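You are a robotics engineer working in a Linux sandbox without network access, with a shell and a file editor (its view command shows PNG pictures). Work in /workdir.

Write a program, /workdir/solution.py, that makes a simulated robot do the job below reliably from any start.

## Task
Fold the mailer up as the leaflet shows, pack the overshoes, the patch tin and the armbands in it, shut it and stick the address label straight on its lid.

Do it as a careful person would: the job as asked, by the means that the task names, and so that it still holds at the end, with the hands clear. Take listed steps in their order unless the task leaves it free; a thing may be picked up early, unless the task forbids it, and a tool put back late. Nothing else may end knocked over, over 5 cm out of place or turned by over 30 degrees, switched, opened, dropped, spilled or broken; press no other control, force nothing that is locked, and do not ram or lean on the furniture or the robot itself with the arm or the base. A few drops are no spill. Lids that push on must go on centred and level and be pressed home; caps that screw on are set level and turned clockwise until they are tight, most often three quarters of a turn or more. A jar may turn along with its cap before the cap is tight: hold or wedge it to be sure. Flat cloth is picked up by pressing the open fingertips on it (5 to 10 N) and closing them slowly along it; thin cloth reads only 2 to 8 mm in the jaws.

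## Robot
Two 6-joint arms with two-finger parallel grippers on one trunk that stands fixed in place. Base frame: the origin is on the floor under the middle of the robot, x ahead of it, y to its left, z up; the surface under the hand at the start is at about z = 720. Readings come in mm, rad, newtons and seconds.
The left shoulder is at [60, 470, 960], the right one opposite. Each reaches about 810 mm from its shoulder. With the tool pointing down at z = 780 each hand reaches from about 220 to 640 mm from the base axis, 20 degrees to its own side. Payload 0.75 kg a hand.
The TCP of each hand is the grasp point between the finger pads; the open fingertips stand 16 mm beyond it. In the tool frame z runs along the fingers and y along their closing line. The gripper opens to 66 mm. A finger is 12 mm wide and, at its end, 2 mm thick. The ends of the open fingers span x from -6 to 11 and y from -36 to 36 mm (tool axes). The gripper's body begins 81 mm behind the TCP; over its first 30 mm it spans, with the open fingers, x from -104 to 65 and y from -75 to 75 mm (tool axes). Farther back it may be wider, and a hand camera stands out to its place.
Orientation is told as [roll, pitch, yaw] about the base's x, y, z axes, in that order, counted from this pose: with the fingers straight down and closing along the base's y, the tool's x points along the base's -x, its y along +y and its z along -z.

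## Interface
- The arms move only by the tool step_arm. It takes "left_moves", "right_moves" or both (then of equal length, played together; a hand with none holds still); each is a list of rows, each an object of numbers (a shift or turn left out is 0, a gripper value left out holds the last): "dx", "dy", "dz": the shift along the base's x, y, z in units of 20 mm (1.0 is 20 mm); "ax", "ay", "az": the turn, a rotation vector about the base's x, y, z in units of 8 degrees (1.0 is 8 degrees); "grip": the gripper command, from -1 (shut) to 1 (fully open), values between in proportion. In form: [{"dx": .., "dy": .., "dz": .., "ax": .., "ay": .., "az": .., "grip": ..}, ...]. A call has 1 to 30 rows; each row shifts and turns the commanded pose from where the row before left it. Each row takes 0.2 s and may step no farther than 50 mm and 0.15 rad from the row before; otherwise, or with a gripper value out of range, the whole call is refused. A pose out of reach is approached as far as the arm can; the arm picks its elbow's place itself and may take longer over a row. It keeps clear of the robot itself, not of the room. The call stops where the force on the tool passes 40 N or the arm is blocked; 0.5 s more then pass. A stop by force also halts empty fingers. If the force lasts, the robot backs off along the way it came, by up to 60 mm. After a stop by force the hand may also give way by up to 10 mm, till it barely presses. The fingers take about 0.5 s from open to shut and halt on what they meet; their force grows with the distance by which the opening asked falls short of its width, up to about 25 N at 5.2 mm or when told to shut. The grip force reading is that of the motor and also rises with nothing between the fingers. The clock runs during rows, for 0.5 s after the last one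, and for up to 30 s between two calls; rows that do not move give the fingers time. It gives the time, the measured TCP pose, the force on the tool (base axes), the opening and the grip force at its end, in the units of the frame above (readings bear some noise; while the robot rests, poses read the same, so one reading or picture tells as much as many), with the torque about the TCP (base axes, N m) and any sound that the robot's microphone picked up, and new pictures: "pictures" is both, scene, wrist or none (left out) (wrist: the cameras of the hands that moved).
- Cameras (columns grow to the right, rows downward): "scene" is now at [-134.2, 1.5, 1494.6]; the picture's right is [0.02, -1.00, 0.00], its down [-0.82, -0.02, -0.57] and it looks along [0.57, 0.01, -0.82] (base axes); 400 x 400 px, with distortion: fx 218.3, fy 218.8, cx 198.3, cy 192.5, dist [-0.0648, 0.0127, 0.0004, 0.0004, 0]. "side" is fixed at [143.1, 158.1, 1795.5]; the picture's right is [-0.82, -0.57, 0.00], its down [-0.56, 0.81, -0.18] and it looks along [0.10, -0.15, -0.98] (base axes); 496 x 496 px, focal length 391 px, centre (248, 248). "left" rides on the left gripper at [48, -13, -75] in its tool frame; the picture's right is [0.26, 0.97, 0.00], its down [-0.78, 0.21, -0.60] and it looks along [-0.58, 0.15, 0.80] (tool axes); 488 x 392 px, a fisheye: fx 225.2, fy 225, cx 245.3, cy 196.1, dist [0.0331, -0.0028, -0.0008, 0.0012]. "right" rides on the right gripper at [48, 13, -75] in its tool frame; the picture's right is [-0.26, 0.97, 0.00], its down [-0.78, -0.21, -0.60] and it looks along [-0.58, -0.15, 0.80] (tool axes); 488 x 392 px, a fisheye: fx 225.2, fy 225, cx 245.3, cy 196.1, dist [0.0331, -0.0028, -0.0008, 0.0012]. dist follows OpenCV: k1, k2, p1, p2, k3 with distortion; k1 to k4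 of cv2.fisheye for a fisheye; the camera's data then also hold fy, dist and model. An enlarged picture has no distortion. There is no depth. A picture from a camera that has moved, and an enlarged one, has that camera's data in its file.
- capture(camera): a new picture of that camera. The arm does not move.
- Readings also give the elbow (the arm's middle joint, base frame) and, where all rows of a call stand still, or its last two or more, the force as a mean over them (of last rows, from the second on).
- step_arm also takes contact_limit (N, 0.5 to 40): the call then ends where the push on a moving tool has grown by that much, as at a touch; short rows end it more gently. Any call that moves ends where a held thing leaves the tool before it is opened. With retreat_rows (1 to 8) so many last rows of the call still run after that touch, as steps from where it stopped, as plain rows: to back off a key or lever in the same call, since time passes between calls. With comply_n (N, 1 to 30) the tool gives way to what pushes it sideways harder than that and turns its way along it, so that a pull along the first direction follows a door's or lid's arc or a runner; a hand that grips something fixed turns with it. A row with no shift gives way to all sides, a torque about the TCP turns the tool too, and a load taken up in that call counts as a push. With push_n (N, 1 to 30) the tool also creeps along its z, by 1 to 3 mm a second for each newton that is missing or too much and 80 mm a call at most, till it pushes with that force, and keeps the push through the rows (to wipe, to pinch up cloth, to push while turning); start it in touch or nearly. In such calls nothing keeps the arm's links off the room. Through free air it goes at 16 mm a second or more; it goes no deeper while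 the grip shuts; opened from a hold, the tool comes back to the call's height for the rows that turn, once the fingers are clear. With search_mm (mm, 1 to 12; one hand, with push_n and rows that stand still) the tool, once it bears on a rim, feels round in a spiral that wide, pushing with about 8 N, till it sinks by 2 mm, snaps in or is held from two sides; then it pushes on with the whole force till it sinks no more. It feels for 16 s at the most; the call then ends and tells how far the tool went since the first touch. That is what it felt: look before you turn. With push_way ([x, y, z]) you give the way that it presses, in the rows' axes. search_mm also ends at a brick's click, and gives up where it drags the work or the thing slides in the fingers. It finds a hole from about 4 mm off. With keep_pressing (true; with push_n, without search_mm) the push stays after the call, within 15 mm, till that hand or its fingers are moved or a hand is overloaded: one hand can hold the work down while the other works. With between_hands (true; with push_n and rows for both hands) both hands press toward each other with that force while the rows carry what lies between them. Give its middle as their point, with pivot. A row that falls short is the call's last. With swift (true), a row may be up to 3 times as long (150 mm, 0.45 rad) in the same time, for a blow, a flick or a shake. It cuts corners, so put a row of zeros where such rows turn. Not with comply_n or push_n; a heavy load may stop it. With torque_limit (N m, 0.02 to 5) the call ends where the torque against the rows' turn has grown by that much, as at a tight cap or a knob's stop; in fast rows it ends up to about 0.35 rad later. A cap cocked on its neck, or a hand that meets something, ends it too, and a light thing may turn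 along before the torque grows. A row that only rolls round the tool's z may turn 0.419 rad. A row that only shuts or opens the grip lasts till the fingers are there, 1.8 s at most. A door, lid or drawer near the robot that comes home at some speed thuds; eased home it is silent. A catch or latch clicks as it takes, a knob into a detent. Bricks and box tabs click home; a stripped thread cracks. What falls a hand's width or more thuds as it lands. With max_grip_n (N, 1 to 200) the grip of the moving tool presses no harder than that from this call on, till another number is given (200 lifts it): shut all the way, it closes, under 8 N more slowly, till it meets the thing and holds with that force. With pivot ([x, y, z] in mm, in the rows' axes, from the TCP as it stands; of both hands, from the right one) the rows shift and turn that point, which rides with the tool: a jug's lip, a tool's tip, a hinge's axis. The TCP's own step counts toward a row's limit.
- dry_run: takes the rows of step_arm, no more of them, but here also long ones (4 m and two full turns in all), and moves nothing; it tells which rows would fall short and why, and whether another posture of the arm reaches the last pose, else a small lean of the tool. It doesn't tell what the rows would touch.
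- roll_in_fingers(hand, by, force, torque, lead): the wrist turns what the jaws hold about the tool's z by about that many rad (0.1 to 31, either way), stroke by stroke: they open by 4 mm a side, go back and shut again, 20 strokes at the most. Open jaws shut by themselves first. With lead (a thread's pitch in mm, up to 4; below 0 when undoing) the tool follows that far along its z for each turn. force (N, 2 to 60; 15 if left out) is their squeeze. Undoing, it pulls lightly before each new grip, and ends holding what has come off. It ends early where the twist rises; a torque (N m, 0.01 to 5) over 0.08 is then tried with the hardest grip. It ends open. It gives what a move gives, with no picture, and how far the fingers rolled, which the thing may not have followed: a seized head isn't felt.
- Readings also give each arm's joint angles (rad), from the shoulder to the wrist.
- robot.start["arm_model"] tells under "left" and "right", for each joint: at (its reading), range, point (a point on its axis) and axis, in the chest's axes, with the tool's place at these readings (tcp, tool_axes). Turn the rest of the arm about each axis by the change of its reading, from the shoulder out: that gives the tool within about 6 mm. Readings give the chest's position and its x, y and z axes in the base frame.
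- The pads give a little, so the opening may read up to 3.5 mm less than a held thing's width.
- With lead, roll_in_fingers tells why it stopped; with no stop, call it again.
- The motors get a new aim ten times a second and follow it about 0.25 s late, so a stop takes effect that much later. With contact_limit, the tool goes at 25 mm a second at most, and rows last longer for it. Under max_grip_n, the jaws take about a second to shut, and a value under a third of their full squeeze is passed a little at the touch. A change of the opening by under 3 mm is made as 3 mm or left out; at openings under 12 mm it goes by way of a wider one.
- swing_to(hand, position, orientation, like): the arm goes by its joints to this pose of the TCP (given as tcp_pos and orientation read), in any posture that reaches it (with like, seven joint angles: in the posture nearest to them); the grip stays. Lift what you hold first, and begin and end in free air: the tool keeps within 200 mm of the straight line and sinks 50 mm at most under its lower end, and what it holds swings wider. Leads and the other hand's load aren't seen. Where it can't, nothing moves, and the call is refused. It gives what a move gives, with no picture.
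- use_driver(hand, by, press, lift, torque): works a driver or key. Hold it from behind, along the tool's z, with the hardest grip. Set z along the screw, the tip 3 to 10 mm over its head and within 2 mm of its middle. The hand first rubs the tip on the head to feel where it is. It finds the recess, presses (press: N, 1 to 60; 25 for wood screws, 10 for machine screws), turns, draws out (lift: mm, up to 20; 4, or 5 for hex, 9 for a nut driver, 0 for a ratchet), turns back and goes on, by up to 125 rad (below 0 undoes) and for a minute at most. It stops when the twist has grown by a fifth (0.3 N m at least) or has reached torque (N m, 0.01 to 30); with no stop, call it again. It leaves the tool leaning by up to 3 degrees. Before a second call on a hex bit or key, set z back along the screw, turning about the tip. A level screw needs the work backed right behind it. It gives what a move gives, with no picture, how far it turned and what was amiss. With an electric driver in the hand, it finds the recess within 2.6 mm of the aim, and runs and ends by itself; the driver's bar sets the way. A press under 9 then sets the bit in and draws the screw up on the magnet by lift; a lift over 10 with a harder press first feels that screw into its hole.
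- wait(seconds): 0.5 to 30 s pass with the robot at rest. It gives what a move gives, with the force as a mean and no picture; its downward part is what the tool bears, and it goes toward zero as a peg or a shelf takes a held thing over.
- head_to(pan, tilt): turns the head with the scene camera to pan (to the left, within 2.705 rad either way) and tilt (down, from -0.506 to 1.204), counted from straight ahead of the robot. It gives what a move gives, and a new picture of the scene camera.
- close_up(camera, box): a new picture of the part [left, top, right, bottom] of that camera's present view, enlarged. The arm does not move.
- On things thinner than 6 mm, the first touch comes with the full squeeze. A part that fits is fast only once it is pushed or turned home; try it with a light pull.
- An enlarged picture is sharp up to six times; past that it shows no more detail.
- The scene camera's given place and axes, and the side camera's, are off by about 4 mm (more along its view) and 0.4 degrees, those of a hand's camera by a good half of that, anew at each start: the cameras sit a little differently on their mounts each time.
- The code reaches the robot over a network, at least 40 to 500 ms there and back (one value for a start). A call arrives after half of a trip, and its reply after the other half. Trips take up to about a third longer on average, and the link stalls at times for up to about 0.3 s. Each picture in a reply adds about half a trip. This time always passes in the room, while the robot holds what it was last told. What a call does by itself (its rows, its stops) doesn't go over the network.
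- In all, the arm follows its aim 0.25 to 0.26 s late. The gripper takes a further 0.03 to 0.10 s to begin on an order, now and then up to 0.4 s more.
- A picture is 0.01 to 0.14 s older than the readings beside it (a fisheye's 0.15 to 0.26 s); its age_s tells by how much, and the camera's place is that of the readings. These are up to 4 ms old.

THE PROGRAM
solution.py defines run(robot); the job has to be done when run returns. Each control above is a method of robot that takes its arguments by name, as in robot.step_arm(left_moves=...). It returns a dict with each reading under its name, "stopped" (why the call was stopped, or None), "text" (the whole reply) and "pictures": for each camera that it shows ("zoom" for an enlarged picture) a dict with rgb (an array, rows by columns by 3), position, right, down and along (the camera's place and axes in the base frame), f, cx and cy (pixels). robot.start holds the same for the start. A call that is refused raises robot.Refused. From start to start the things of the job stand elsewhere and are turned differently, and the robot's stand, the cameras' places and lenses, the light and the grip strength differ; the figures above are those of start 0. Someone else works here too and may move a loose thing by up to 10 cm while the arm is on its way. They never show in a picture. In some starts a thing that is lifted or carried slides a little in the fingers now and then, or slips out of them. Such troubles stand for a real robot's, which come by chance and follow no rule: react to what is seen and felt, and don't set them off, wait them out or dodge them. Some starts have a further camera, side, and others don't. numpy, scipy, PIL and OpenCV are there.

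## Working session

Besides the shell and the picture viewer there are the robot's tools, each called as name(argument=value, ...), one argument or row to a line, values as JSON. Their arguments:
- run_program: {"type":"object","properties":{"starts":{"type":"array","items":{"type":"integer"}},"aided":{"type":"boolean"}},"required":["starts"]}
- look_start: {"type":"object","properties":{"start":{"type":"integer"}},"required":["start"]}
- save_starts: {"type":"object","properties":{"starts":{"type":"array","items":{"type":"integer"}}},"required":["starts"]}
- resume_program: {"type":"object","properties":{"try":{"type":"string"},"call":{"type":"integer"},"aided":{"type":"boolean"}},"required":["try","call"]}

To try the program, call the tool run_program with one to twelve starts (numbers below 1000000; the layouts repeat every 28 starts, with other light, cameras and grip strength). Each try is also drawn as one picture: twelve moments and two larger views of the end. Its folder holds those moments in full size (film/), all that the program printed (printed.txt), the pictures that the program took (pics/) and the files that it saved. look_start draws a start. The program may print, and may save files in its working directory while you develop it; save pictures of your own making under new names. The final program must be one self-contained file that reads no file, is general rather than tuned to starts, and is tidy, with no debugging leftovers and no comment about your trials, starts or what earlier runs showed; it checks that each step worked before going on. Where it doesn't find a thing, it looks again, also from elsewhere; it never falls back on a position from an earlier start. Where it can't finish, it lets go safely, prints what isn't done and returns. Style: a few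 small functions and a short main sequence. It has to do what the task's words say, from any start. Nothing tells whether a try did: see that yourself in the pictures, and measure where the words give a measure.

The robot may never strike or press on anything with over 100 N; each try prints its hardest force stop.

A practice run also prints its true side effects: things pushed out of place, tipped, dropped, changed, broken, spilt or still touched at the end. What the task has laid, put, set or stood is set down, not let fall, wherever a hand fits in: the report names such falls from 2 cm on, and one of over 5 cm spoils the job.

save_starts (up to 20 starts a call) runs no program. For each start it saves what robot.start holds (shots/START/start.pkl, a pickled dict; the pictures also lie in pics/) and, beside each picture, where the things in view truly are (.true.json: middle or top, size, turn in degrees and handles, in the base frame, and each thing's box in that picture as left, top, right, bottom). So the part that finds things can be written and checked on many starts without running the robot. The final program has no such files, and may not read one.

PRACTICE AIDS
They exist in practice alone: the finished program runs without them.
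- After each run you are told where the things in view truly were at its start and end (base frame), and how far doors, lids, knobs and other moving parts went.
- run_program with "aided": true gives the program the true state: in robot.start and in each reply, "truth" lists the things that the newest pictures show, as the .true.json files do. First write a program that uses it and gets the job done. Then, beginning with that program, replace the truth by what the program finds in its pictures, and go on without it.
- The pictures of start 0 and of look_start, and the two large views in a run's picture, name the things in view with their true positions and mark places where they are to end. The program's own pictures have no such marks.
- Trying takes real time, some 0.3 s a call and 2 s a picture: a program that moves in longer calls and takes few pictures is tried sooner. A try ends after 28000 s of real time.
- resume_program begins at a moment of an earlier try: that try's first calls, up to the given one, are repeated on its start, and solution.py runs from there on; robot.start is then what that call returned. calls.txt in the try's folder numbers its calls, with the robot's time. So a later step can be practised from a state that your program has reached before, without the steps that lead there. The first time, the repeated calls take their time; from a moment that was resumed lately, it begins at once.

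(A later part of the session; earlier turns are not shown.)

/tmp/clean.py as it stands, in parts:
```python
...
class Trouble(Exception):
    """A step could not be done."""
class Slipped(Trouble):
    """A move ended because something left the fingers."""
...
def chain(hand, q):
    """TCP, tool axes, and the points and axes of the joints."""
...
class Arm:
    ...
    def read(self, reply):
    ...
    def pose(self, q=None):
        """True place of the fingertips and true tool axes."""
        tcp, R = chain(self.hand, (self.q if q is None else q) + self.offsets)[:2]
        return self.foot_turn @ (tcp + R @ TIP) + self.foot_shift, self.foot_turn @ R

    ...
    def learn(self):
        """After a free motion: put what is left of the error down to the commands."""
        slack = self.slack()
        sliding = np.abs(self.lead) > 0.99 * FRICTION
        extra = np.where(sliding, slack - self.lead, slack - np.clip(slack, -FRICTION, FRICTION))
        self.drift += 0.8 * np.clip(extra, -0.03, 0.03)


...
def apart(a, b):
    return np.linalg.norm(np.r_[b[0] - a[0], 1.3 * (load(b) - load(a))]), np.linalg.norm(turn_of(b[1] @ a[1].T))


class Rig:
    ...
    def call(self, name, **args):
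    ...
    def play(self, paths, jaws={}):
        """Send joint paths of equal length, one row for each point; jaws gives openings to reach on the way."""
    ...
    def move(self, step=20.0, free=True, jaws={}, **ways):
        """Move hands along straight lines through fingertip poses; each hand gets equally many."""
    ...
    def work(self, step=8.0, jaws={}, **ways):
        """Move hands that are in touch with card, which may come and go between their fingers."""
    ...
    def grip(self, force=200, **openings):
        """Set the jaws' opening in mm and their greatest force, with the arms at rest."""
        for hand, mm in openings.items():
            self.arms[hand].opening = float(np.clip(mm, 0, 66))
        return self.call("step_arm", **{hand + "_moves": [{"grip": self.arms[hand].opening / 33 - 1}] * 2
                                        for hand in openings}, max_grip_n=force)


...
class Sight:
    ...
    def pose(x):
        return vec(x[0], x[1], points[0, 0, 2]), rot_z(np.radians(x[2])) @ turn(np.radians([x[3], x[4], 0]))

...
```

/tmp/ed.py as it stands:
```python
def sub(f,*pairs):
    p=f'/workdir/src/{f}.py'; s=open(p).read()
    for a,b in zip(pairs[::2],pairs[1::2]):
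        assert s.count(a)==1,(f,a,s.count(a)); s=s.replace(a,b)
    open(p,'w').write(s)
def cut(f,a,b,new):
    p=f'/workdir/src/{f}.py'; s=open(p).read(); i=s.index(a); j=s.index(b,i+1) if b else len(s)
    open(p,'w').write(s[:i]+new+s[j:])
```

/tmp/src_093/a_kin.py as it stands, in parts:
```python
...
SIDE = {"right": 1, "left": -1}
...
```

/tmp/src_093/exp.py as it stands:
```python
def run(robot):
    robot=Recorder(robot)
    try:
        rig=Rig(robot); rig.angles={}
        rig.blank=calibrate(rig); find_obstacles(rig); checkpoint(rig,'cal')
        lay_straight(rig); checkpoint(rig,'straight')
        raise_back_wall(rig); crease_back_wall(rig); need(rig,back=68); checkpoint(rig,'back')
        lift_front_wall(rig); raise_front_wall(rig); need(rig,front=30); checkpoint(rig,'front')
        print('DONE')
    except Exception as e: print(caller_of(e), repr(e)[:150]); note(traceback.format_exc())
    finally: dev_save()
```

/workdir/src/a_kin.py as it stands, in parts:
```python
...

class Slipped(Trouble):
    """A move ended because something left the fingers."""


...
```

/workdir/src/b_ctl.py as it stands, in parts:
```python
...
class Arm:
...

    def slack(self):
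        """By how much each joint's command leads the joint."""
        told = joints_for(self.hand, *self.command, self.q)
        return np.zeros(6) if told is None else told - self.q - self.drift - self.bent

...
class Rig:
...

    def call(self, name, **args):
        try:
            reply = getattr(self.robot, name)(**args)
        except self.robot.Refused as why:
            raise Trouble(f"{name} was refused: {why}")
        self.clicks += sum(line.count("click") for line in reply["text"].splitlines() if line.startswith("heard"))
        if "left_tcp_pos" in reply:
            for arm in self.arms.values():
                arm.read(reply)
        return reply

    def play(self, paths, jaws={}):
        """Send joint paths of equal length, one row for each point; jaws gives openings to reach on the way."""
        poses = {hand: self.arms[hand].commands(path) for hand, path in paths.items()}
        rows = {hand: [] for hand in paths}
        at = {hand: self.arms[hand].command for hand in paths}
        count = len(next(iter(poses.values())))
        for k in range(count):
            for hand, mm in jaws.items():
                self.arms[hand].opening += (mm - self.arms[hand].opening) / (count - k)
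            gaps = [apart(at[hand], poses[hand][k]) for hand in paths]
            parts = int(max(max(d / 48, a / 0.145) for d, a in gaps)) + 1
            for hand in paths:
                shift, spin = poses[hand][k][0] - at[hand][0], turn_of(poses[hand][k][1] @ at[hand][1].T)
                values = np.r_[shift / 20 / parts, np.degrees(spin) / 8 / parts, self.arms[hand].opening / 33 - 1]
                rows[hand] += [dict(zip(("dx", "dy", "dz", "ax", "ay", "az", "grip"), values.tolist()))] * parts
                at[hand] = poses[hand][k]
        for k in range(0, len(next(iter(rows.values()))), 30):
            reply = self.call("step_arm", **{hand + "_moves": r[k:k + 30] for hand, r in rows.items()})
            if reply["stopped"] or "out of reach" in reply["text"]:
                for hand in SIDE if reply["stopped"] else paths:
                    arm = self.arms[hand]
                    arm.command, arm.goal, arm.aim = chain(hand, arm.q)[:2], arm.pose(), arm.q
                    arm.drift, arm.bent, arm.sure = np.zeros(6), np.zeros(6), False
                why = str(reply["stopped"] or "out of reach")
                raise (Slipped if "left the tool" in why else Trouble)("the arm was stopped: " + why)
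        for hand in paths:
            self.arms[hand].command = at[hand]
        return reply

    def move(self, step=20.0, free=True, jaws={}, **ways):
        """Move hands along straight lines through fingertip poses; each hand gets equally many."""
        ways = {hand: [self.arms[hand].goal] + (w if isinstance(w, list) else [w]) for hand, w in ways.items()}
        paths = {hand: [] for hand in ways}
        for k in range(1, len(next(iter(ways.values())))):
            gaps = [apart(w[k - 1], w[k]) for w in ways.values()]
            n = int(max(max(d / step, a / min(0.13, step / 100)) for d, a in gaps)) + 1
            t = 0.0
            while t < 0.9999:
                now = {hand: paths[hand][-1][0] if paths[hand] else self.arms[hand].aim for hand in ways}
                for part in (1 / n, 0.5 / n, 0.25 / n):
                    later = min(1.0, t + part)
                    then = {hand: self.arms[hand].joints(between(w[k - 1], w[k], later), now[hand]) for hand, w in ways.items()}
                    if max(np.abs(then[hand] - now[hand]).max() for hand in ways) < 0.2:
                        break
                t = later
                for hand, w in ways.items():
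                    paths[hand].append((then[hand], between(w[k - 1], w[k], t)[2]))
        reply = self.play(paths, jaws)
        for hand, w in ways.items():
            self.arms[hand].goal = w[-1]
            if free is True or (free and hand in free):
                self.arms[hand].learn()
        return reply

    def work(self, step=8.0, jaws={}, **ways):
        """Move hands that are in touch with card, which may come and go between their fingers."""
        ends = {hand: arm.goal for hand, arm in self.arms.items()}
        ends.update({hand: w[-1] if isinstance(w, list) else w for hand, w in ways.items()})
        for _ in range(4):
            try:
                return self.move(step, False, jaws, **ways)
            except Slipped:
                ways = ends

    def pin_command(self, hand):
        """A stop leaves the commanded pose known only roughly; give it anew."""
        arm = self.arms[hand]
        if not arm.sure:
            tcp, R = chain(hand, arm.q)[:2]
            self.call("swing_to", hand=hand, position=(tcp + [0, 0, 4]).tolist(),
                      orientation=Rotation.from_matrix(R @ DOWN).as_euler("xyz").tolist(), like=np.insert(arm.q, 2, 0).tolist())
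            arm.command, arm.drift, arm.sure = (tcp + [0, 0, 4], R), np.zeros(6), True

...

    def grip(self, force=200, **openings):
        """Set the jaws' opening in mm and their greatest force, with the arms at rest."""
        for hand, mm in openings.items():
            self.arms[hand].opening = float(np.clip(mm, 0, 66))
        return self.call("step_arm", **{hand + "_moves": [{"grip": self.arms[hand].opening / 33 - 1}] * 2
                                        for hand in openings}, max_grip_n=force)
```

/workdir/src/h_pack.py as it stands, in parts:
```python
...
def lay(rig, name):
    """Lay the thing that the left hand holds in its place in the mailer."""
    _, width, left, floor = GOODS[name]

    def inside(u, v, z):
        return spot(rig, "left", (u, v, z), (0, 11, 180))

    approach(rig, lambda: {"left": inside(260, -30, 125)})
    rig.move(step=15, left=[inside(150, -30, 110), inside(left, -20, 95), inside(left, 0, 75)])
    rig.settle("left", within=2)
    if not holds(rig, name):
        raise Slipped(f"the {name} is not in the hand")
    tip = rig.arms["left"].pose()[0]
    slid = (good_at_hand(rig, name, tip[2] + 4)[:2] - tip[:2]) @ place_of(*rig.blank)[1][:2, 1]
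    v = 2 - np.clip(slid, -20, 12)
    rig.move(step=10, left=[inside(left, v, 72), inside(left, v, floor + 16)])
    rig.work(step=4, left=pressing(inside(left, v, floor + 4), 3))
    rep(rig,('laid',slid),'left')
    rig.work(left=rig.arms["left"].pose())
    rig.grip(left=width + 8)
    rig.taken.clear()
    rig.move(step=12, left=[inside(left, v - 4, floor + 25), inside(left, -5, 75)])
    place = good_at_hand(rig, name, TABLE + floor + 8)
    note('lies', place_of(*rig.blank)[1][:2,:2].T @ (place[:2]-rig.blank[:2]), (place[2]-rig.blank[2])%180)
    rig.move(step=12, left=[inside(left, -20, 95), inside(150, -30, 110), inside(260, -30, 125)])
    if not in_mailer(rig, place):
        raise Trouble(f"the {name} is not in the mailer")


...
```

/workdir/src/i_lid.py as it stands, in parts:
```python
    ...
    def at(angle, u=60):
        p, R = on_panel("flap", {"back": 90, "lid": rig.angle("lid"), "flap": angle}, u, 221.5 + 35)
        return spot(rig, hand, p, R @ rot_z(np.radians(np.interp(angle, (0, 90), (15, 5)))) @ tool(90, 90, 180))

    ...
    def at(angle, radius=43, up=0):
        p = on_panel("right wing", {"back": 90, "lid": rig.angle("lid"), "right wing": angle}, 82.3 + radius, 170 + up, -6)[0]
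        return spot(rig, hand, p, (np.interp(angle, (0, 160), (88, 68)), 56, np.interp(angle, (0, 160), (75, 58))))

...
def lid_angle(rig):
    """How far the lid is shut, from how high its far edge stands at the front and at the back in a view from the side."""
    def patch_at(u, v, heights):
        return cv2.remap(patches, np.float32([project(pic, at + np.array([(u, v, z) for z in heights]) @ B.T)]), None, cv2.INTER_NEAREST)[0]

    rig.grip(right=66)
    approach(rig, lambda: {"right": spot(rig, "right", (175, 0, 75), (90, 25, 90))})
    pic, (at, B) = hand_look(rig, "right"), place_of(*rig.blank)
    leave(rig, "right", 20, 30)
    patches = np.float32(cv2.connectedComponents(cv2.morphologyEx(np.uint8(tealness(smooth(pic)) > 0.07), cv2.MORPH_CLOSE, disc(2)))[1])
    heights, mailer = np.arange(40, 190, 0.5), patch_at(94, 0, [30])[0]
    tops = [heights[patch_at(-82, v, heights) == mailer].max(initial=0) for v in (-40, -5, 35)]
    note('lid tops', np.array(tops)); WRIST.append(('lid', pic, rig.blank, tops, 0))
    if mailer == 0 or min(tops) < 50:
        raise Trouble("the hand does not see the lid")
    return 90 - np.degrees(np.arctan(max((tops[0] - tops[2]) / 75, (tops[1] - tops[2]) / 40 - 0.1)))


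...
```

```bash
cd /workdir; cat src/c_vis.py; cat tools/off.py; cat tools/near.py; cat tools/layouts.py
```

```text
# ---------------------------------------------------------------- cameras and edges

AXES = ("right", "down", "along")


def project(pic, points):
    """Pixel positions of points."""
    d = np.asarray(points, float) - pic["position"]
    x, y, z = (d @ pic[k] for k in AXES)
    k = pic.get("dist")
    if pic.get("model") == "fisheye":
        r = np.hypot(x, y) + 1e-9
        t = np.arctan2(r, z)
        s = t * (1 + t**2 * (k[0] + t**2 * (k[1] + t**2 * (k[2] + t**2 * k[3])))) / r
    else:
        z = np.maximum(z, 1e-3)
        r2 = np.minimum((x * x + y * y) / (z * z), 3.0)
        s = (1.0 if k is None else 1 + r2 * (k[0] + r2 * k[1])) / z
    return np.stack([pic["cx"] + pic["f"] * s * x, pic["cy"] + pic.get("fy", pic["f"]) * s * y], -1)


def nudged(pic, by):
    """The same picture with its camera shifted (mm) and turned (degrees)."""
    R = turn(np.radians(by[3:6]))
    return {**pic, "position": pic["position"] + by[:3], **{k: R @ pic[k] for k in AXES}}


def carried(pic, pose):
    """A picture whose camera is given in the frame 'pose', with the camera in the outer frame."""
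    return {**pic, "position": pose[0] + pose[1] @ pic["position"], **{k: pose[1] @ pic[k] for k in AXES}}


def inverse(pose):
    return -pose[1].T @ pose[0], pose[1].T


def sample(image, at):
    """Image values at pixel positions; NaN outside."""
    if image.ndim == 3:
        return np.stack([sample(image[..., k], at) for k in range(image.shape[2])], -1)
    return map_coordinates(image, [at[..., 1], at[..., 0]], order=1, cval=np.nan)


def smooth(pic):
    if "smooth" not in pic:
        pic["smooth"] = cv2.GaussianBlur(pic["rgb"].astype(np.float32), (0, 0), 0.7)
    return pic["smooth"]


def tealness(rgb):
    """About 0.25 on the card, near 0 on grey and black things, about -0.35 on wood."""
    return (rgb[..., 1] - rgb[..., 0]) / (rgb[..., 1] + rgb[..., 0] + 12)


def seek_edges(pic, points, along, outward, reach, score):
    """Search across model edges for the best step in the picture: its place, the direction searched, and success."""
    at = project(pic, points)
    t = project(pic, points + along) - at
    n = unit(np.c_[t[:, 1], -t[:, 0]])
    n *= np.where(((project(pic, points + outward) - at) * n).sum(1) < 0, -1, 1)[:, None]
    s = np.arange(-reach - 3, reach + 3.1, 0.5)
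    strip = sample(smooth(pic), at[:, None] + s[:, None] * n[:, None])
    s = s[6:-6]
    step = np.nan_to_num(score(strip[:, :-12], strip[:, 4:-8], strip[:, 8:-4], strip[:, 12:]))
    step *= 1 - 0.4 * np.abs(s) / reach
    best = step.max(1)
    weight = np.maximum(step - 0.6 * best[:, None], 0) * (np.abs(s - s[step.argmax(1), None]) < 2)
    return at + ((weight @ s) / (weight.sum(1) + 1e-9))[:, None] * n, n, best > 1


def card_to_wood(deep, inner, outer, far):
    return (tealness(inner) - tealness(outer)) / 0.1 * (tealness(deep) > 0.08) * (tealness(far) < -0.12)


def dark_to_light(deep, inner, outer, far):
    return np.linalg.norm(outer - inner, axis=-1) / 10 * (deep.max(-1) < 100) * (outer.max(-1) > inner.max(-1))


def fit_edges(views, guess, spread, reaches, score):
    """Fit parameters to edges. views(x) lists (picture, points, along, outward); spread is the guess's uncertainty.

    Gives the parameters, the square root of their information, and the count of edge points that agree."""
    x = guess = np.array(guess, float)
    for reach in reaches:
        found = [seek_edges(*view, reach, score) for view in views(x)]

        def misfit(x):
            off = [((project(view[0], view[1][ok]) - at[ok]) * n[ok]).sum(1) for view, (at, n, ok) in zip(views(x), found)]
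            return np.concatenate(off)

        for _ in range(3):
            off = misfit(x)
            slope = np.stack([(misfit(x + 0.01 * e) - off) / 0.01 for e in np.eye(len(x))], 1)
            weight = 1 / np.sqrt(1 + (off / max(0.5, reach / 5)) ** 2)
            A = np.vstack([slope * weight[:, None], np.diag(1 / np.asarray(spread, float))])
            x = x - np.linalg.lstsq(A, np.r_[off * weight, (x - guess) / spread], rcond=None)[0]
    return x, np.linalg.qr(slope * weight[:, None], mode="r"), int((np.abs(misfit(x)) < 1).sum())


def grid(middle, half, cell, z):
    """Points of a level oblong, indexed [x, y]."""
    x, y = np.meshgrid(*[np.arange(-h, h + 0.1, cell) for h in half], indexing="ij")
    return np.stack([x + middle[0], y + middle[1], np.full_like(x, z)], -1)


def colours(pic, points):
    return sample(smooth(pic), project(pic, points))


def oblong(length, width):
    return vec((1, 1), (1, -1), (-1, -1), (-1, 1)) * [length / 2, width / 2]


def disc(radius):
    return cv2.getStructuringElement(cv2.MORPH_ELLIPSE, (2 * round(radius) + 1,) * 2)


def search(points, votes, outline, yaws, ring):
    """The place on a grid where an outline has most votes inside and fewest in a ring round it, and how well it fits."""
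    cell = np.linalg.norm(points[1, 0] - points[0, 0])
    half = int((np.linalg.norm(outline, axis=1).max() + ring) / cell) + 1
    votes = np.pad(cv2.GaussianBlur(np.float32(votes), (0, 0), 0.3 * ring / cell), half)
    best = (-np.inf,)
    for yaw in yaws:
        shape = np.zeros((2 * half + 1,) * 2, np.uint8)
        corners = outline @ rot_z(np.radians(yaw))[:2, :2].T / cell + half
        cv2.fillPoly(shape, [np.int32(np.round(16 * corners[:, ::-1]))], 1, shift=4)
        pattern = np.float32(2.0 * shape - cv2.dilate(shape, disc(ring / cell)))
        match = cv2.matchTemplate(votes, pattern, cv2.TM_CCORR) / np.abs(pattern).sum()
        i, j = np.unravel_index(match.argmax(), match.shape)
        best = max(best, (match[i, j], *points[i, j, :2], yaw))
    return vec(*best[1:]), best[0]


def scene_zoom(rig, point, half):
    """An enlarged picture of the head's camera around a point, with its calibrated pose."""
    whole = rig.scene
    u, v = project(whole, point)
    size = whole["rgb"].shape[0]
    w = np.clip(whole["f"] * half / ((point - whole["position"]) @ whole["along"]), size / 12, size / 2)
    u, v = np.clip([u, v], w, size - w)
    box = [int(round(k)) for k in (u - w, v - w, u + w, v + w)]
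    return nudged(rig.call("close_up", camera="scene", box=box)["pictures"]["zoom"], rig.scene_error)


def hand_picture(rig, hand):
    """A picture of a hand's camera, with the camera given from the fingertips in tool axes."""
    reply = rig.call("wait", seconds=0.5)
    pic = rig.call("capture", camera=hand)["pictures"][hand]
    R = Rotation.from_euler("xyz", reply[hand + "_orientation"]).as_matrix() @ DOWN
    return carried(pic, inverse((reply[hand + "_tcp_pos"] + R @ TIP, R)))


def hand_look(rig, hand):
    """A picture of a hand's camera, with its calibrated pose and with the fingers blotted out."""
    arm = rig.arms[hand]
    pic = nudged(hand_picture(rig, hand), arm.mount)
    blot_fingers(pic, arm.gap)
    return carried(pic, arm.pose())


def blot_fingers(pic, gap):
    for s in (1, -1):
        corners = [(x, s * (gap / 2 + y), -d) for d in range(-2, 63, 8) for x in (-6.5 - 0.36 * d, 6.5 + 0.2 * d) for y in (-1.5, 4 + 0.42 * d)]
        cv2.fillConvexPoly(smooth(pic), cv2.convexHull(np.int32(project(pic, corners))), (np.nan,) * 3)


# ---------------------------------------------------------------- the flat blank, and calibration on it

SHEET = 722.0   # height at which the flat card's edges show
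HALF_CUT = [(0, -106), (5.2, -107.1), (9.1, -111.1), (11.2, -116.7), (90, -116.7), (92, -114.5), (114.7, -113),
            (139.3, -98.6), (139.3, -61.1), (135.5, -57), (156.7, -55.4), (156.8, -51.2), (223.4, -48), (223.5, -39),
            (226.4, -36.5), (226.4, -20), (223.5, -17), (223.5, 17), (226.4, 20), (226.4, 36.5), (223.5, 39),
            (223.4, 48), (156.8, 51.2), (156.7, 55.4), (135.5, 57), (139.3, 61.1), (139.3, 98.8), (114.8, 113),
            (91.7, 114.7), (90.5, 120.6), (99.4, 124.3), (108, 130), (118.2, 139.8), (127.6, 151.5), (135.6, 164),
            (135.5, 195.5), (82.8, 214.7), (82.6, 221.6), (77.2, 222), (77.1, 256.7), (75.6, 263.9), (71.7, 270.1),
            (64, 276), (55.8, 277.8)]
CUT = np.array(HALF_CUT + [(-u, v) for u, v in HALF_CUT[:0:-1]], float)
SLOTS = [np.array([(84.1, 17.1), (84.1, 39.5), (88.8, 39.5), (88.8, 17.1)]) * [a, b] for a in (1, -1) for b in (1, -1)]


def place_of(x, y, yaw, z=TABLE):
    """Frame of the mailer: u to its right, v toward the lid, w up from the table; yaw in degrees."""
    return vec(x, y, z), rot_z(np.radians(yaw))


def rim(polygon, step=4.0, hole=False):
    """Points along a flat polygon's sides, with the sides' directions and outward normals."""
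    after = np.roll(polygon, -1, 0)
    sense = np.sign((polygon[:, 0] * after[:, 1] - after[:, 0] * polygon[:, 1]).sum()) * (-1 if hole else 1)
    rows = []
    for a, b in zip(polygon, after):
        n, t = int(np.linalg.norm(b - a) / step), unit(b - a)
        rows += [[(*(a + (k + 0.5) / n * (b - a)), 0), (*t, 0), (t[1] * sense, -t[0] * sense, 0)] for k in range(n)]
    return np.array(rows).transpose(1, 0, 2)


def put(edges, pose):
    return edges[0] @ pose[1].T + pose[0], edges[1] @ pose[1].T, edges[2] @ pose[1].T


BLANK_EDGES = np.concatenate([rim(CUT)] + [rim(slot, hole=True) for slot in SLOTS], 1)


def finger_edges(gap):
    """The three straight outlines of each finger that its camera sees, from the fingertips."""
    lines = [((4.87, 2.5, 0), (8.2, 16.8, -40), (1, 1, 0)), ((4.87, 0, 0), (-9.7, 0, 0), (0, -1, 1)),
             ((-4.84, 0, 0), (-17.9, 4.9, -50), (-1, -1, 0))]
    rows = [np.array([vec(*a) + t * vec(*d) + [0, gap / 2, 0], unit(vec(*d)), unit(vec(*n))]) * [1, s, 1]
            for s in (1, -1) for a, d, n in lines for t in np.linspace(0.15, 0.9, 7)]
    return np.array(rows).transpose(1, 0, 2)


def search_blank(pic):
    """Rough place of the flat blank in a picture, and how well it fits."""
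    points = grid((400, 0), (450, 650), 5, SHEET)
    teal = tealness(colours(pic, points))
    return search(points, (teal > 0.08) * 1.0 - (teal < -0.12), CUT, range(-180, 180, 3), 15)


def fit_blank(pic, guess):
    return fit_edges(lambda x: [(pic, *put(BLANK_EDGES, place_of(*x, SHEET)))], guess, [20, 20, 8], (10, 5, 3), card_to_wood)[0]


def camera_on_blank(pics, blank, spread, reaches):
    """Pose of a camera in the blank's frame, from its pictures of the blank, and that pose's weight."""
    pics = [carried(pic, inverse(place_of(*blank, SHEET))) for pic in pics]
    x, weight, count = fit_edges(lambda x: [(nudged(pic, x), *BLANK_EDGES) for pic in pics], np.zeros(6), spread,
                                 reaches, card_to_wood)
    return (nudged(pics[0], x), weight) if count > 70 else None


def camera_misfit(pic, blank, seen):
    pic = carried(pic, inverse(place_of(*blank, SHEET)))
    axes, seen_axes = (np.stack([p[k] for k in AXES], 1) for p in (pic, seen[0]))
    off = np.r_[pic["position"] - seen[0]["position"], np.degrees(turn_of(axes @ seen_axes.T))]
    noise = np.diag([0.3, 0.3, 0.3, 0.1, 0.1, 0.1]) ** 2 + np.linalg.inv(seen[1].T @ seen[1] + 1e-6 * np.eye(6))
    return np.linalg.solve(np.linalg.cholesky(noise), off)


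def solve_errors(rig, blank, scene_pics, shots):
    """One fit of the blank's place and of the errors of both arms and all cameras. shots: (hand, q, gap, picture)."""
    scene = camera_on_blank(scene_pics, blank, [8, 8, 8, 0.8, 0.8, 0.8], (6, 3, 3))
    seen, mounts = [], {}
    for hand, arm in rig.arms.items():
        own = [(q, gap, pic) for h, q, gap, pic in shots if h == hand]
        mounts[hand] = fit_edges(lambda x: [(nudged(pic, x), *finger_edges(gap)) for _, gap, pic in own], np.zeros(6),
                                 [4, 4, 4, 0.3, 0.3, 0.3], (14, 6, 3), dark_to_light)[:2]
        for q, _, pic in own:
            fit = camera_on_blank([carried(nudged(pic, mounts[hand][0]), arm.pose(q))], blank, [15, 15, 15, 5, 5, 5],
                                  (40, 25, 12, 6, 3, 3))
            if fit:
                seen.append((hand, q, pic, fit))
    if scene is None or any(sum(s[0] == hand for s in seen) < 4 for hand in SIDE):
        return None
    spread = np.r_[[30, 30, 10], [4, 4, 4, 0.4, 0.4, 0.4], ([1.5, 1, 1, 4, 3, 3] + [4] * 3 + [0.5] * 3 + [3] * 3 + [0.3] * 3) * 2]
    start = np.r_[blank, np.zeros(42)]

    def misfit(x):
        out = [(x - start) / spread, camera_misfit(nudged(scene_pics[0], x[3:9]), x[:3], scene)]
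        for k, (hand, arm) in enumerate(rig.arms.items()):
            arm.set_errors(x[9 + 18 * k:27 + 18 * k])
            out.append(mounts[hand][1] @ (arm.mount - mounts[hand][0]) / 2)
        for hand, q, pic, fit in seen:
            arm = rig.arms[hand]
            out.append(camera_misfit(carried(nudged(pic, arm.mount), arm.pose(q)), x[:3], fit))
        return np.concatenate(out)

    x = least_squares(misfit, start, x_scale=spread, max_nfev=8).x
    x = least_squares(misfit, x, x_scale=spread, loss="soft_l1", f_scale=2, max_nfev=8).x
    left_over = np.sqrt(np.mean(misfit(x)[len(x):] ** 2))
    rig.scene_error = x[3:9]
    note("calibration", len(seen), round(left_over, 2), x[:9], "\n", x[9:27], "\n", x[27:])
    return x[:3] if left_over < 3 else None


REST = {"left": (vec(255, 540, 960), tool()), "right": (vec(255, -540, 960), tool())}
# fingertips from the blank's middle (x, y to the hand's own side, z), and the tool's azimuth, lean and yaw
SURVEY = [((70, 170, 170), (0, 0, 0)), ((40, 130, 130), (110, 35, 60)), ((30, 90, 110), (70, 22, 110)),
          ((60, 150, 120), (120, 45, 140)), ((110, 130, 150), (10, 30, 40)), ((90, 100, 120), (60, 20, -30)),
          ((40, 170, 200), (60, 0, 70))]


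def calibrate(rig, pan):
    """The blank's place, with the arms' and cameras' errors taken from pictures of it; None if they do not agree."""
    def blank_now():
        return fit_blank(scene_zoom(rig, at + R @ vec(0, 80, 0), 290), rough)

    for arm in rig.arms.values():
        arm.set_errors(np.zeros(18))
    rig.swing(**REST)
    rig.scene = rig.call("head_to", pan=pan, tilt=1.0)["pictures"]["scene"]
    rig.scene_error = np.zeros(6)
    rough, match = search_blank(scene_zoom(rig, vec(380, 0, TABLE), 480))
    note("search", rough, match)
    if match < 0.3:
        return None
    at, R = place_of(*rough)
    blank = blank_now()
    tiles = [scene_zoom(rig, at + R @ vec(u, v, 0), 150) for u, v in ((-120, 10), (120, 10), (0, 190))]
    shots = []
    for hand, s in SIDE.items():
        for (x, y, z), (toward, lean, yaw) in SURVEY:
            goal = vec(320 + x, 0.5 * blank[1] - s * y, TABLE + z), tool(s * toward, lean, s * yaw)
            if rig.arms[hand].solve(*goal) is not None:
                rig.swing(**{hand: goal})
                pic = hand_picture(rig, hand)
                shots.append((hand, rig.arms[hand].q, rig.arms[hand].gap, pic))
        rig.swing(**{hand: REST[hand]})
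    moved = np.abs(blank_now() - blank).max(); note('moved in survey', moved)
    if moved > 1.5:
        return None
    blank = solve_errors(rig, blank, tiles, shots)
    for arm in rig.arms.values():
        arm.goal = arm.pose()
    return blank


import sys,pickle,glob,numpy as np,itertools
src=''.join(open(f).read()+'\n' for f in sorted(glob.glob('/workdir/src/[a-z]_*.py'))+['/workdir/src/dev.py']); exec(src)
def mkrig(blank,angles={}):
    class R: start=pickle.load(open('/workdir/shots/9/start.pkl','rb'))
    rig=Rig(R); rig.blank=vec(*blank); rig.angles=dict(angles); return rig
def clear(rig,poses,gaps,fingers=True,skip=(),n=4,only=None,things=()):
    qs={h:rig.arms[h].solve(*p[:2]) for h,p in poses.items()}
    c=clearances({h:p[:2] for h,p in poses.items()},gaps,qs,panel_poses(place_of(*rig.blank),rig.angles),things=things,fingers=fingers,only=only)
    return [(round(d),w) for d,w in c if not any(s in w for s in skip)][:n]
def ik(rig,h,p):
    q=rig.arms[h].solve(*p[:2])
    return None if q is None else (np.round(q,2).tolist(), round(np.degrees(apart(rig.arms[h].pose(q),p)[1])))
"""near.py RUN... : where hands came close to the feeder / board / leaflet / deck in a run (from the call log)"""
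import sys,pickle,re,glob,numpy as np
sys.path.insert(0,'/workdir'); sys.path.insert(0,'/workdir/tools')
src=''.join(open(f).read()+'\n' for f in sorted(glob.glob('/workdir/src/[a-z]_*.py'))+['/workdir/src/dev.py']); exec(src)
for run in sys.argv[1:]:
  for d in sorted(glob.glob('/workdir/runs/'+run+'*')):
    L=pickle.load(open(d+'/log.pkl','rb')); n0,cp=pickle.load(open(d+'/cp_survey.pkl','rb'))
    notes=[(int(m.group(1)),m.group(2)) for m in re.finditer(r'\[(\d+)\] (?:SEE (?!approach)|CHECKPOINT )(\w+)',open(d+'/notes.txt').read())]
    arms={}
    for h,a in cp['arms'].items(): arms[h]=Arm.__new__(Arm); arms[h].__dict__.update(a)
    f=cp['obstacles']['feeder']; things=[('feeder',vec(f[0],f[1],757),(120,118,75),f[2])]
    worst={}; prev={h:a.q for h,a in arms.items()}
    for k,(n,kw,r,t) in enumerate(L):
        if k<n0 or 'left_tcp_pos' not in r: continue
        for a in arms.values(): a.read(r)
        hs=[h for h in arms if h+'_moves' in kw]
        if not hs: continue
        for s in (0.33,0.66,1):
            qs={h:prev[h]+s*(a.q-prev[h]) for h,a in arms.items()}
            for dist,w in clearances({h:a.pose(qs[h]) for h,a in arms.items()},{h:a.gap for h,a in arms.items()},qs,things=things,only=hs,far=15)[:3]:
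                if dist<6 and not w.endswith('finger-finger'):
                    nxt=next((x for c,x in notes if c>=k+1),'')
                    key=(nxt,w.replace('right','R').replace('left','L')); worst[key]=min(worst.get(key,(99,)),(round(dist),k+1))
        prev={h:a.q for h,a in arms.items()}
    print(d.split('/')[-1],np.round(f[:3]),'; '.join(f'{a}:{b} {v[0]}@{v[1]}' for (a,b),v in worst.items()))
import sys; sys.path.insert(0,'/workdir/tools')
import numpy as np
from truth import truth
def rect(c,size,yaw):
    a=np.radians(yaw); R=np.array([[np.cos(a),-np.sin(a)],[np.sin(a),np.cos(a)]])
    return np.array([[1,1],[1,-1],[-1,-1],[-1,1]])*np.array(size[:2])/2@R.T+np.array(c[:2])
def things(s):
    T=truth(s); out={}
    for n in ('overshoes','patch tin','armbands','small order board','label feeder'):
        if n in T: out[n]=(n,np.array(T[n]['centre']),T[n]['size'],T[n]['yaw'])
    if 'label feeder' not in out:
        l=T['address label']; a=np.radians(l['yaw']+90)
        out['label feeder']=('label feeder',np.r_[np.array(l['centre'][:2])+43*np.array([np.cos(a),np.sin(a)]),757.5],[120,118,75],l['yaw'])
    if 'small order board' not in out:
        a,b=np.array(T['overshoes']['centre']),np.array(T['armbands']['centre']); out['small order board']=('small order board',np.r_[((a*1.1+b)/2.1)[:2],724.5],[270,150,9],np.degrees(np.arctan2(*(a-b)[1::-1])))
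    return T,out
if __name__=='__main__':
    for s in range(28):
        T,o=things(s); row=[]
        def span(n,x0,x1):
            P=rect(*o[n][1:]); Q=np.vstack([np.linspace(a,b,60) for a,b in zip(P,np.roll(P,-1,0))]); Q=Q[(Q[:,0]>x0)&(Q[:,0]<x1)]
            return (Q[:,1].min(),Q[:,1].max()) if len(Q) else (700,-700)
        for xc in (290,330,375):
            row.append((int(span('small order board',xc-55,xc+55)[0]),int(span('label feeder',xc-55,xc+55)[1])))
        m=T['mailer']
        print(s,m['centre'][:2],m['yaw'],'|',row,[a-b for a,b in row],'feeder',o['label feeder'][1][:2].round(),'all',int(span('small order board',0,900)[0]),int(span('label feeder',0,900)[1]))
```

```bash
cd /workdir; cp -r src /tmp/src_097; cat tools/ed.py; cat tools/truth.py; grep -h "^\[[0-9]*\] {'leaflet" runs/095_*/notes.txt | cut -c1-400; cat tools/final.py
```

```text
def sub(f,*pairs):
    p=f'/workdir/src/{f}.py'; s=open(p).read()
    for a,b in zip(pairs[::2],pairs[1::2]):
        assert s.count(a)==1,(f,a,s.count(a)); s=s.replace(a,b)
    open(p,'w').write(s)
def cut(f,a,b,new):
    p=f'/workdir/src/{f}.py'; s=open(p).read(); i=s.index(a); j=s.index(b,i+1) if b else len(s)
    open(p,'w').write(s[:i]+new+s[j:])
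import glob, json
def truth(s):
    T={}
    for f in glob.glob(f'/workdir/shots/{s}/pics/*.true.json'):
        for t in json.load(open(f))['things']: T[t['name']]=t
    return T
[55] {'leaflet': (np.float64(665.0), np.float64(-40.0), np.float64(-4.0), 100, 420), 'board': (np.float64(426.0), np.float64(356.0), np.float64(9.0), 150, 270), 'label': (np.float64(337.85168896646286), np.float64(-360.6868741784503), np.float64(-108.02521098954612), 60, 80), 'feeder': (np.float64(378.74126841053635), np.float64(-373.99259824318284), np.float64(-108.02521098954612), 120, 118)}
[55] {'leaflet': (np.float64(685.0), np.float64(60.0), np.float64(-8.0), 100, 420), 'board': (np.float64(502.0), np.float64(500.0), np.float64(78.0), 150, 270), 'label': (np.float64(446.9854051894798), np.float64(-227.82905193596434), np.float64(-78.84230769035122), 60, 80), 'feeder': (np.float64(489.17263261406936), np.float64(-219.50812396932756), np.float64(-78.84230769035122), 120, 118)}
[55] {'leaflet': (np.float64(660.0), np.float64(-65.0), np.float64(4.0), 100, 420), 'board': (np.float64(482.0), np.float64(364.0), np.float64(36.0), 150, 270), 'label': (np.float64(398.9793707607245), np.float64(-395.9360933422098), np.float64(-88.97028615629034), 60, 80), 'feeder': (np.float64(441.97242668243155), np.float64(-395.16334337425513), np.float64(-88.97028615629034), 120, 118)}
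[55] {'leaflet': (np.float64(695.0), np.float64(-95.0), np.float64(-2.0), 100, 420), 'board': (np.float64(426.0), np.float64(308.0), np.float64(144.0), 150, 270), 'label': (np.float64(347.33870334147764), np.float64(-400.34516602394206), np.float64(-124.72912066366072), 60, 80), 'feeder': (np.float64(382.6784510428192), np.float64(-424.8421501731292), np.float64(-124.72912066366072), 120, 118)}
[55] {'leaflet': (np.float64(690.0), np.float64(50.0), np.float64(4.0), 100, 420), 'board': (np.float64(470.0), np.float64(456.0), np.float64(84.0), 150, 270), 'label': (np.float64(321.27364328025146), np.float64(-280.2086747680331), np.float64(-102.24672457476059), 60, 80), 'feeder': (np.float64(363.2951023601931), np.float64(-289.32991244681284), np.float64(-102.24672457476059), 120, 118)}
[55] {'leaflet': (np.float64(640.0), np.float64(45.0), np.float64(-6.0), 100, 420), 'board': (np.float64(398.0), np.float64(460.0), np.float64(102.0), 150, 270), 'label': (np.float64(400.5352889793759), np.float64(-202.20027635731276), np.float64(-87.18458151905071), 60, 80), 'feeder': (np.float64(443.4833860677818), np.float64(-200.08817870690456), np.float64(-87.18458151905071), 120, 118)}
[55] {'leaflet': (np.float64(715.0), np.float64(90.0), np.float64(0.0), 100, 420), 'board': (np.float64(406.0), np.float64(512.0), np.float64(15.0), 150, 270), 'label': (np.float64(350.02436807513305), np.float64(-235.491162462782), np.float64(-82.24553017907287), 60, 80), 'feeder': (np.float64(392.6311491671786), np.float64(-229.68924855662027), np.float64(-82.24553017907287), 120, 118)}
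[55] {'leaflet': (np.float64(705.0), np.float64(105.0), np.float64(-6.0), 100, 420), 'board': (np.float64(506.0), np.float64(496.0), np.float64(72.0), 150, 270), 'label': (np.float64(380.08391675893915), np.float64(-213.6433914280932), np.float64(-86.84044609621533), 60, 80), 'feeder': (np.float64(423.01855335279674), np.float64(-211.27337443376865), np.float64(-86.84044609621533), 120, 118)}
[55] {'leaflet': (np.float64(690.0), np.float64(30.0), np.float64(4.0), 100, 420), 'board': (np.float64(478.0), np.float64(412.0), np.float64(54.0), 150, 270), 'label': (np.float64(372.2768074898355), np.float64(-311.7080511923756), np.float64(-109.05815375282441), 60, 80), 'feeder': (np.float64(412.91987623647447), np.float64(-325.7487407358411), np.float64(-109.05815375282441), 120, 118)}
[55] {'leaflet': (np.float64(695.0), np.float64(95.0), np.float64(-2.0), 100, 420), 'board': (np.float64(518.0), np.float64(476.0), np.float64(75.0), 150, 270), 'label': (np.float64(461.24369262819533), np.float64(-226.31863190150793), np.float64(-110.44333915808981), 60, 80), 'feeder': (np.float64(501.53546910707473), np.float64(-241.3377113731674), np.float64(-110.44333915808981), 120, 118)}
"""build the clean single file: python3 tools/final.py [out]"""
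import ast, glob, re, sys
HOOKS = ('note', 'rep', 'seen', 'checkpoint', 'label_truth', 'WRIST.append')
src = "\n\n\n".join(open(f).read().strip("\n") for f in sorted(glob.glob('/workdir/src/[a-z]_*.py'))) + "\n"
head = open('/workdir/src/head.txt').read()
tree = ast.parse(src); lines = src.split("\n")
hits = [n for n in ast.walk(tree) if isinstance(n, ast.Expr) and isinstance(n.value, ast.Call) and ast.unparse(n.value.func) in HOOKS]
for n in sorted(hits, key=lambda n: (-n.lineno, -n.col_offset)):
    assert n.lineno == n.end_lineno
    l = lines[n.lineno - 1]; a, b = l[:n.col_offset], l[n.end_col_offset:]
    assert not b.strip(), l
    lines[n.lineno - 1] = a.rstrip().rstrip(';') if a.strip() else "@@DROP"
out = head + "\n".join(l for l in lines if l != "@@DROP").replace("def main(robot)", "def run(robot)")
tree = ast.parse(out)
import builtins
defined = {n.name for n in ast.walk(tree) if isinstance(n, (ast.FunctionDef, ast.ClassDef))} | {n.id for n in ast.walk(tree) if isinstance(n, ast.Name) and isinstance(n.ctx, ast.Store)} \
    | {n.arg for n in ast.walk(tree) if isinstance(n, ast.arg)} | {(a.asname or a.name) for n in ast.walk(tree) if isinstance(n, (ast.Import, ast.ImportFrom)) for a in n.names} \
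    | {n.name for n in ast.walk(tree) if isinstance(n, ast.ExceptHandler)} | set(dir(builtins))
used = {n.id for n in ast.walk(tree) if isinstance(n, ast.Name) and isinstance(n.ctx, ast.Load)} | {n.attr for n in ast.walk(tree) if isinstance(n, ast.Attribute)}
print('undefined:', {n.id for n in ast.walk(tree) if isinstance(n, ast.Name)} - defined)
print('unused:', sorted(n for n in defined - used - set(dir(builtins)) if n not in ('_', '__init__', 'run', None)))
for f in ast.walk(tree):
    if isinstance(f, ast.FunctionDef):
        st = {n.id for n in ast.walk(f) if isinstance(n, ast.Name) and isinstance(n.ctx, ast.Store)} | {a.arg for a in f.args.args}
        ld = {n.id for n in ast.walk(f) if isinstance(n, ast.Name) and isinstance(n.ctx, ast.Load)}
        if st - ld - {'_', 'self'}: print('  unused local in', f.name, st - ld - {'_', 'self'})
print(len(out.split("\n")), 'lines; longest', max(map(len, out.split("\n"))))
open(sys.argv[1] if len(sys.argv) > 1 else '/workdir/solution.py', 'w').write(out)
```

```bash
cd /workdir; cat > /tmp/e1.py <<'EOF'
exec(open('/workdir/tools/ed.py').read())
sub('a_kin','''class Slipped(Trouble):
    """A move ended because something left the fingers."""''','''class CutShort(Trouble):
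    """A move ended early and without a knock, so that it may be taken up again."""''')
cut('b_ctl','    def call(self, name','    def play(','''    def call(self, name, **args):
        """Use a control of the robot and take in its readings."""
        try:
            reply = getattr(self.robot, name)(**args)
        except self.robot.Refused as why:
            raise Trouble(f"{name} was refused: {why}")
        self.clicks += sum(line.count("click") for line in reply["text"].splitlines() if line.startswith("heard"))
        if "left_tcp_pos" in reply:
            for arm in self.arms.values():
                arm.read(reply)
        return reply

    def send(self, rows, **args):
        """Play rows for some hands, and raise trouble if they do not run to their end."""
        reply = self.call("step_arm", **{hand + "_moves": own for hand, own in rows.items()}, **args)
        why = reply["stopped"]
        if why or "out of reach" in reply["text"]:
            for hand in SIDE if why else rows:
                self.arms[hand].forget_command()
            raise (CutShort if not why or "left the tool" in why else Trouble)(f"the arm was stopped: {why or 'out of reach'}")

''')
cut('b_ctl','            reply = self.call("step_arm", **{hand + "_moves": r[k:k + 30]','        for hand in paths:\n            self.arms[hand].command = at[hand]','''            self.send({hand: own[k:k + 30] for hand, own in rows.items()})
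''')
sub('b_ctl','''            self.arms[hand].command = at[hand]
        return reply
''','''            self.arms[hand].command = at[hand]
''','        reply = self.play(paths, jaws)\n','        self.play(paths, jaws)\n','''                self.arms[hand].learn()
        return reply
''','''                self.arms[hand].learn()
''','''    def slack(self):''','''    def forget_command(self):
        """After a stop the arm is told to stay about where it is."""
        self.command, self.goal, self.aim = chain(self.hand, self.q)[:2], self.pose(), self.q
        self.drift, self.bent, self.sure = np.zeros(6), np.zeros(6), False

    def slack(self):''')
cut('b_ctl','    def work(','    def pin_command','''    def work(self, step=8.0, jaws={}, **ways):
        """Move hands that are in touch with card; if that is cut short, go on from there and let the other hand hold on."""
        ways = {hand: w if isinstance(w, list) else [w] for hand, w in ways.items()}
        goals, lead = {hand: arm.goal for hand, arm in self.arms.items()}, next(iter(ways))
        for _ in range(4):
            try:
                return self.move(step, False, jaws, **ways)
            except CutShort:
                gaps = [apart(self.arms[lead].pose(), pose[:2])[0] for pose in ways[lead]]
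                done = min(np.argmin(gaps) + 1, len(gaps) - 1)
                ways = {hand: ways.get(hand, [goals[hand]] * len(gaps))[done:] for hand in SIDE}
        raise Trouble("the arm does not get along")

''')
cut('b_ctl','    def grip(',None,'''    def grip(self, **openings):
        """Set the jaws' opening in mm with the arms at rest; jaws that pinch something let it go gently."""
        rows = {}
        for hand, mm in openings.items():
            arm = self.arms[hand]
            gently = [min(mm, arm.gap + more) for more in (1, 1, 4, 4, 8, 13)] if 0.8 < arm.gap < mm and arm.opening == 0 else []
            rows[hand], arm.opening = [{"grip": opening / 33 - 1} for opening in gently + [mm, mm]], mm
        self.send(rows)
''')
sub('h_pack','raise Slipped(','raise Trouble(')
EOF
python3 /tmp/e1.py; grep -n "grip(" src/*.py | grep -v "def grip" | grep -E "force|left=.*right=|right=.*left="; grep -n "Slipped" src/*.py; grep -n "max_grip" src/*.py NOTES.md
```

```text
src/d_box.py:153:    rig.grip(left=0, right=0)
src/exp.py:5:    r=robot.step_arm(left_moves=[{'grip':25/33-1}]*2,max_grip_n=200); show(25,r)
```

```bash
cd /workdir; ls runs | tail -16; cat runs/097*/notes.txt | cut -c1-200 | head -40; cat runs/096*/notes.txt | cut -c1-200 | head -30; cat src/exp.py
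```

```text
093_start12
093_start15
093_start17
094_start11
095_start112
095_start113
095_start114
095_start115
095_start116
095_start117
095_start118
095_start119
095_start120
095_start130
096_start117
097_start117
def run(robot):
    robot=Recorder(robot)
    def show(t,r): print(t,r['time_s'],r['right_tcp_pos'],r['right_force'],r['right_ft_torque'],r['left_tcp_pos'],r['left_force'],r['left_opening'],r['text'] [-330:] if r['stopped'] else '')
    show('s',robot.start)
    r=robot.step_arm(left_moves=[{'grip':25/33-1}]*2,max_grip_n=200); show(25,r)cat: 'runs/097*/notes.txt': No such file or directory
cat: 'runs/096*/notes.txt': No such file or directory
```

```bash
cd /workdir; grep -c "left the tool\|left the" runs/095_*/notes.txt; grep -h "TEXT" runs/095_*/notes.txt | grep -v heard | cut -c1-160 | head -40; grep -n "CHECKPOINT\|lifted\|pinched" runs/095_start117/notes.txt | head
```

```text
runs/095_start112/notes.txt:1
runs/095_start113/notes.txt:2
runs/095_start114/notes.txt:3
runs/095_start115/notes.txt:3
runs/095_start116/notes.txt:1
runs/095_start117/notes.txt:0
runs/095_start118/notes.txt:4
runs/095_start119/notes.txt:4
runs/095_start120/notes.txt:2
runs/095_start130/notes.txt:2
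[336]   TEXT ['stopped in row 2 (right hand): the held thing left the tool; the commanded ']
[258]   TEXT ['stopped in row 2 (left hand): the held thing left the tool; the commanded p']
[315]   TEXT ['stopped in row 2 (right hand): the held thing left the tool; the commanded ']
[255]   TEXT ['stopped in row 2 (left hand): the held thing left the tool; the commanded p']
[257]   TEXT ['stopped in row 2 (left hand): the held thing left the tool; the commanded p']
[317]   TEXT ['stopped in row 2 (right hand): the held thing left the tool; the commanded ']
[260]   TEXT ['stopped in row 2 (left hand): the held thing left the tool; the commanded p']
[264]   TEXT ['stopped in row 1 (left hand): the held thing left the tool; the commanded p']
[253]   TEXT ['stopped in row 2 (left hand): the held thing left the tool; the commanded p']
[298]   TEXT ['right hand out of reach, approached as far as the arm can: row 13 (row 13: ']
[155]   TEXT ['stops so far: 1, the hardest at 40 N', 'stopped in row 1 (right hand): the force on the tool passed its limit at 40']
[156]   TEXT ['stops so far: 1, the hardest at 40 N']
[158]   TEXT ['stops so far: 1, the hardest at 40 N']
[159]   TEXT ['stops so far: 1, the hardest at 40 N']
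[160]   TEXT ['stops so far: 1, the hardest at 40 N']
[161]   TEXT ['stops so far: 1, the hardest at 40 N']
[162]   TEXT ['stops so far: 1, the hardest at 40 N']
[163]   TEXT ['stops so far: 1, the hardest at 40 N']
[164]   TEXT ['stops so far: 1, the hardest at 40 N']
[165]   TEXT ['stops so far: 1, the hardest at 40 N']
[166]   TEXT ['stops so far: 1, the hardest at 40 N']
[168]   TEXT ['stops so far: 1, the hardest at 40 N']
[169]   TEXT ['stops so far: 1, the hardest at 40 N']
[170]   TEXT ['stops so far: 1, the hardest at 40 N']
[171]   TEXT ['stops so far: 1, the hardest at 40 N']
[172]   TEXT ['stops so far: 1, the hardest at 40 N']
[173]   TEXT ['stops so far: 1, the hardest at 40 N']
[174]   TEXT ['right hand out of reach, approached as far as the arm can: row 1 (row 1: jo', 'stops so far: 1, the hardest at 40 N']
[175]   TEXT ['stops so far: 1, the hardest at 40 N']
[176]   TEXT ['stops so far: 1, the hardest at 40 N']
[177]   TEXT ['stops so far: 1, the hardest at 40 N']
[178]   TEXT ['stops so far: 1, the hardest at 40 N']
[180]   TEXT ['stops so far: 1, the hardest at 40 N']
[181]   TEXT ['stops so far: 1, the hardest at 40 N']
[182]   TEXT ['stops so far: 1, the hardest at 40 N']
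[184]   TEXT ['stops so far: 1, the hardest at 40 N']
[185]   TEXT ['stops so far: 1, the hardest at 40 N']
[187]   TEXT ['stops so far: 1, the hardest at 40 N']
[188]   TEXT ['stops so far: 1, the hardest at 40 N']
[189]   TEXT ['stops so far: 1, the hardest at 40 N']
8:[55] CHECKPOINT survey
36:[124] CHECKPOINT s1
45:[151] pinched [  96.2 -101.4   11.8] [ 2.5 -2.8  3.2] 1.9
46:[153] lifted [ 96.8 -84.   38.8] [-11.8   1.    0.2] 4.0
134:[224] pinched [ 95.3 -97.6  12.3] [ 2.2 -3.3  2.8] 1.9
137:[226] lifted [ 95.4 -82.1  40.8] [-11.    2.7  -0.7] 2.7
```

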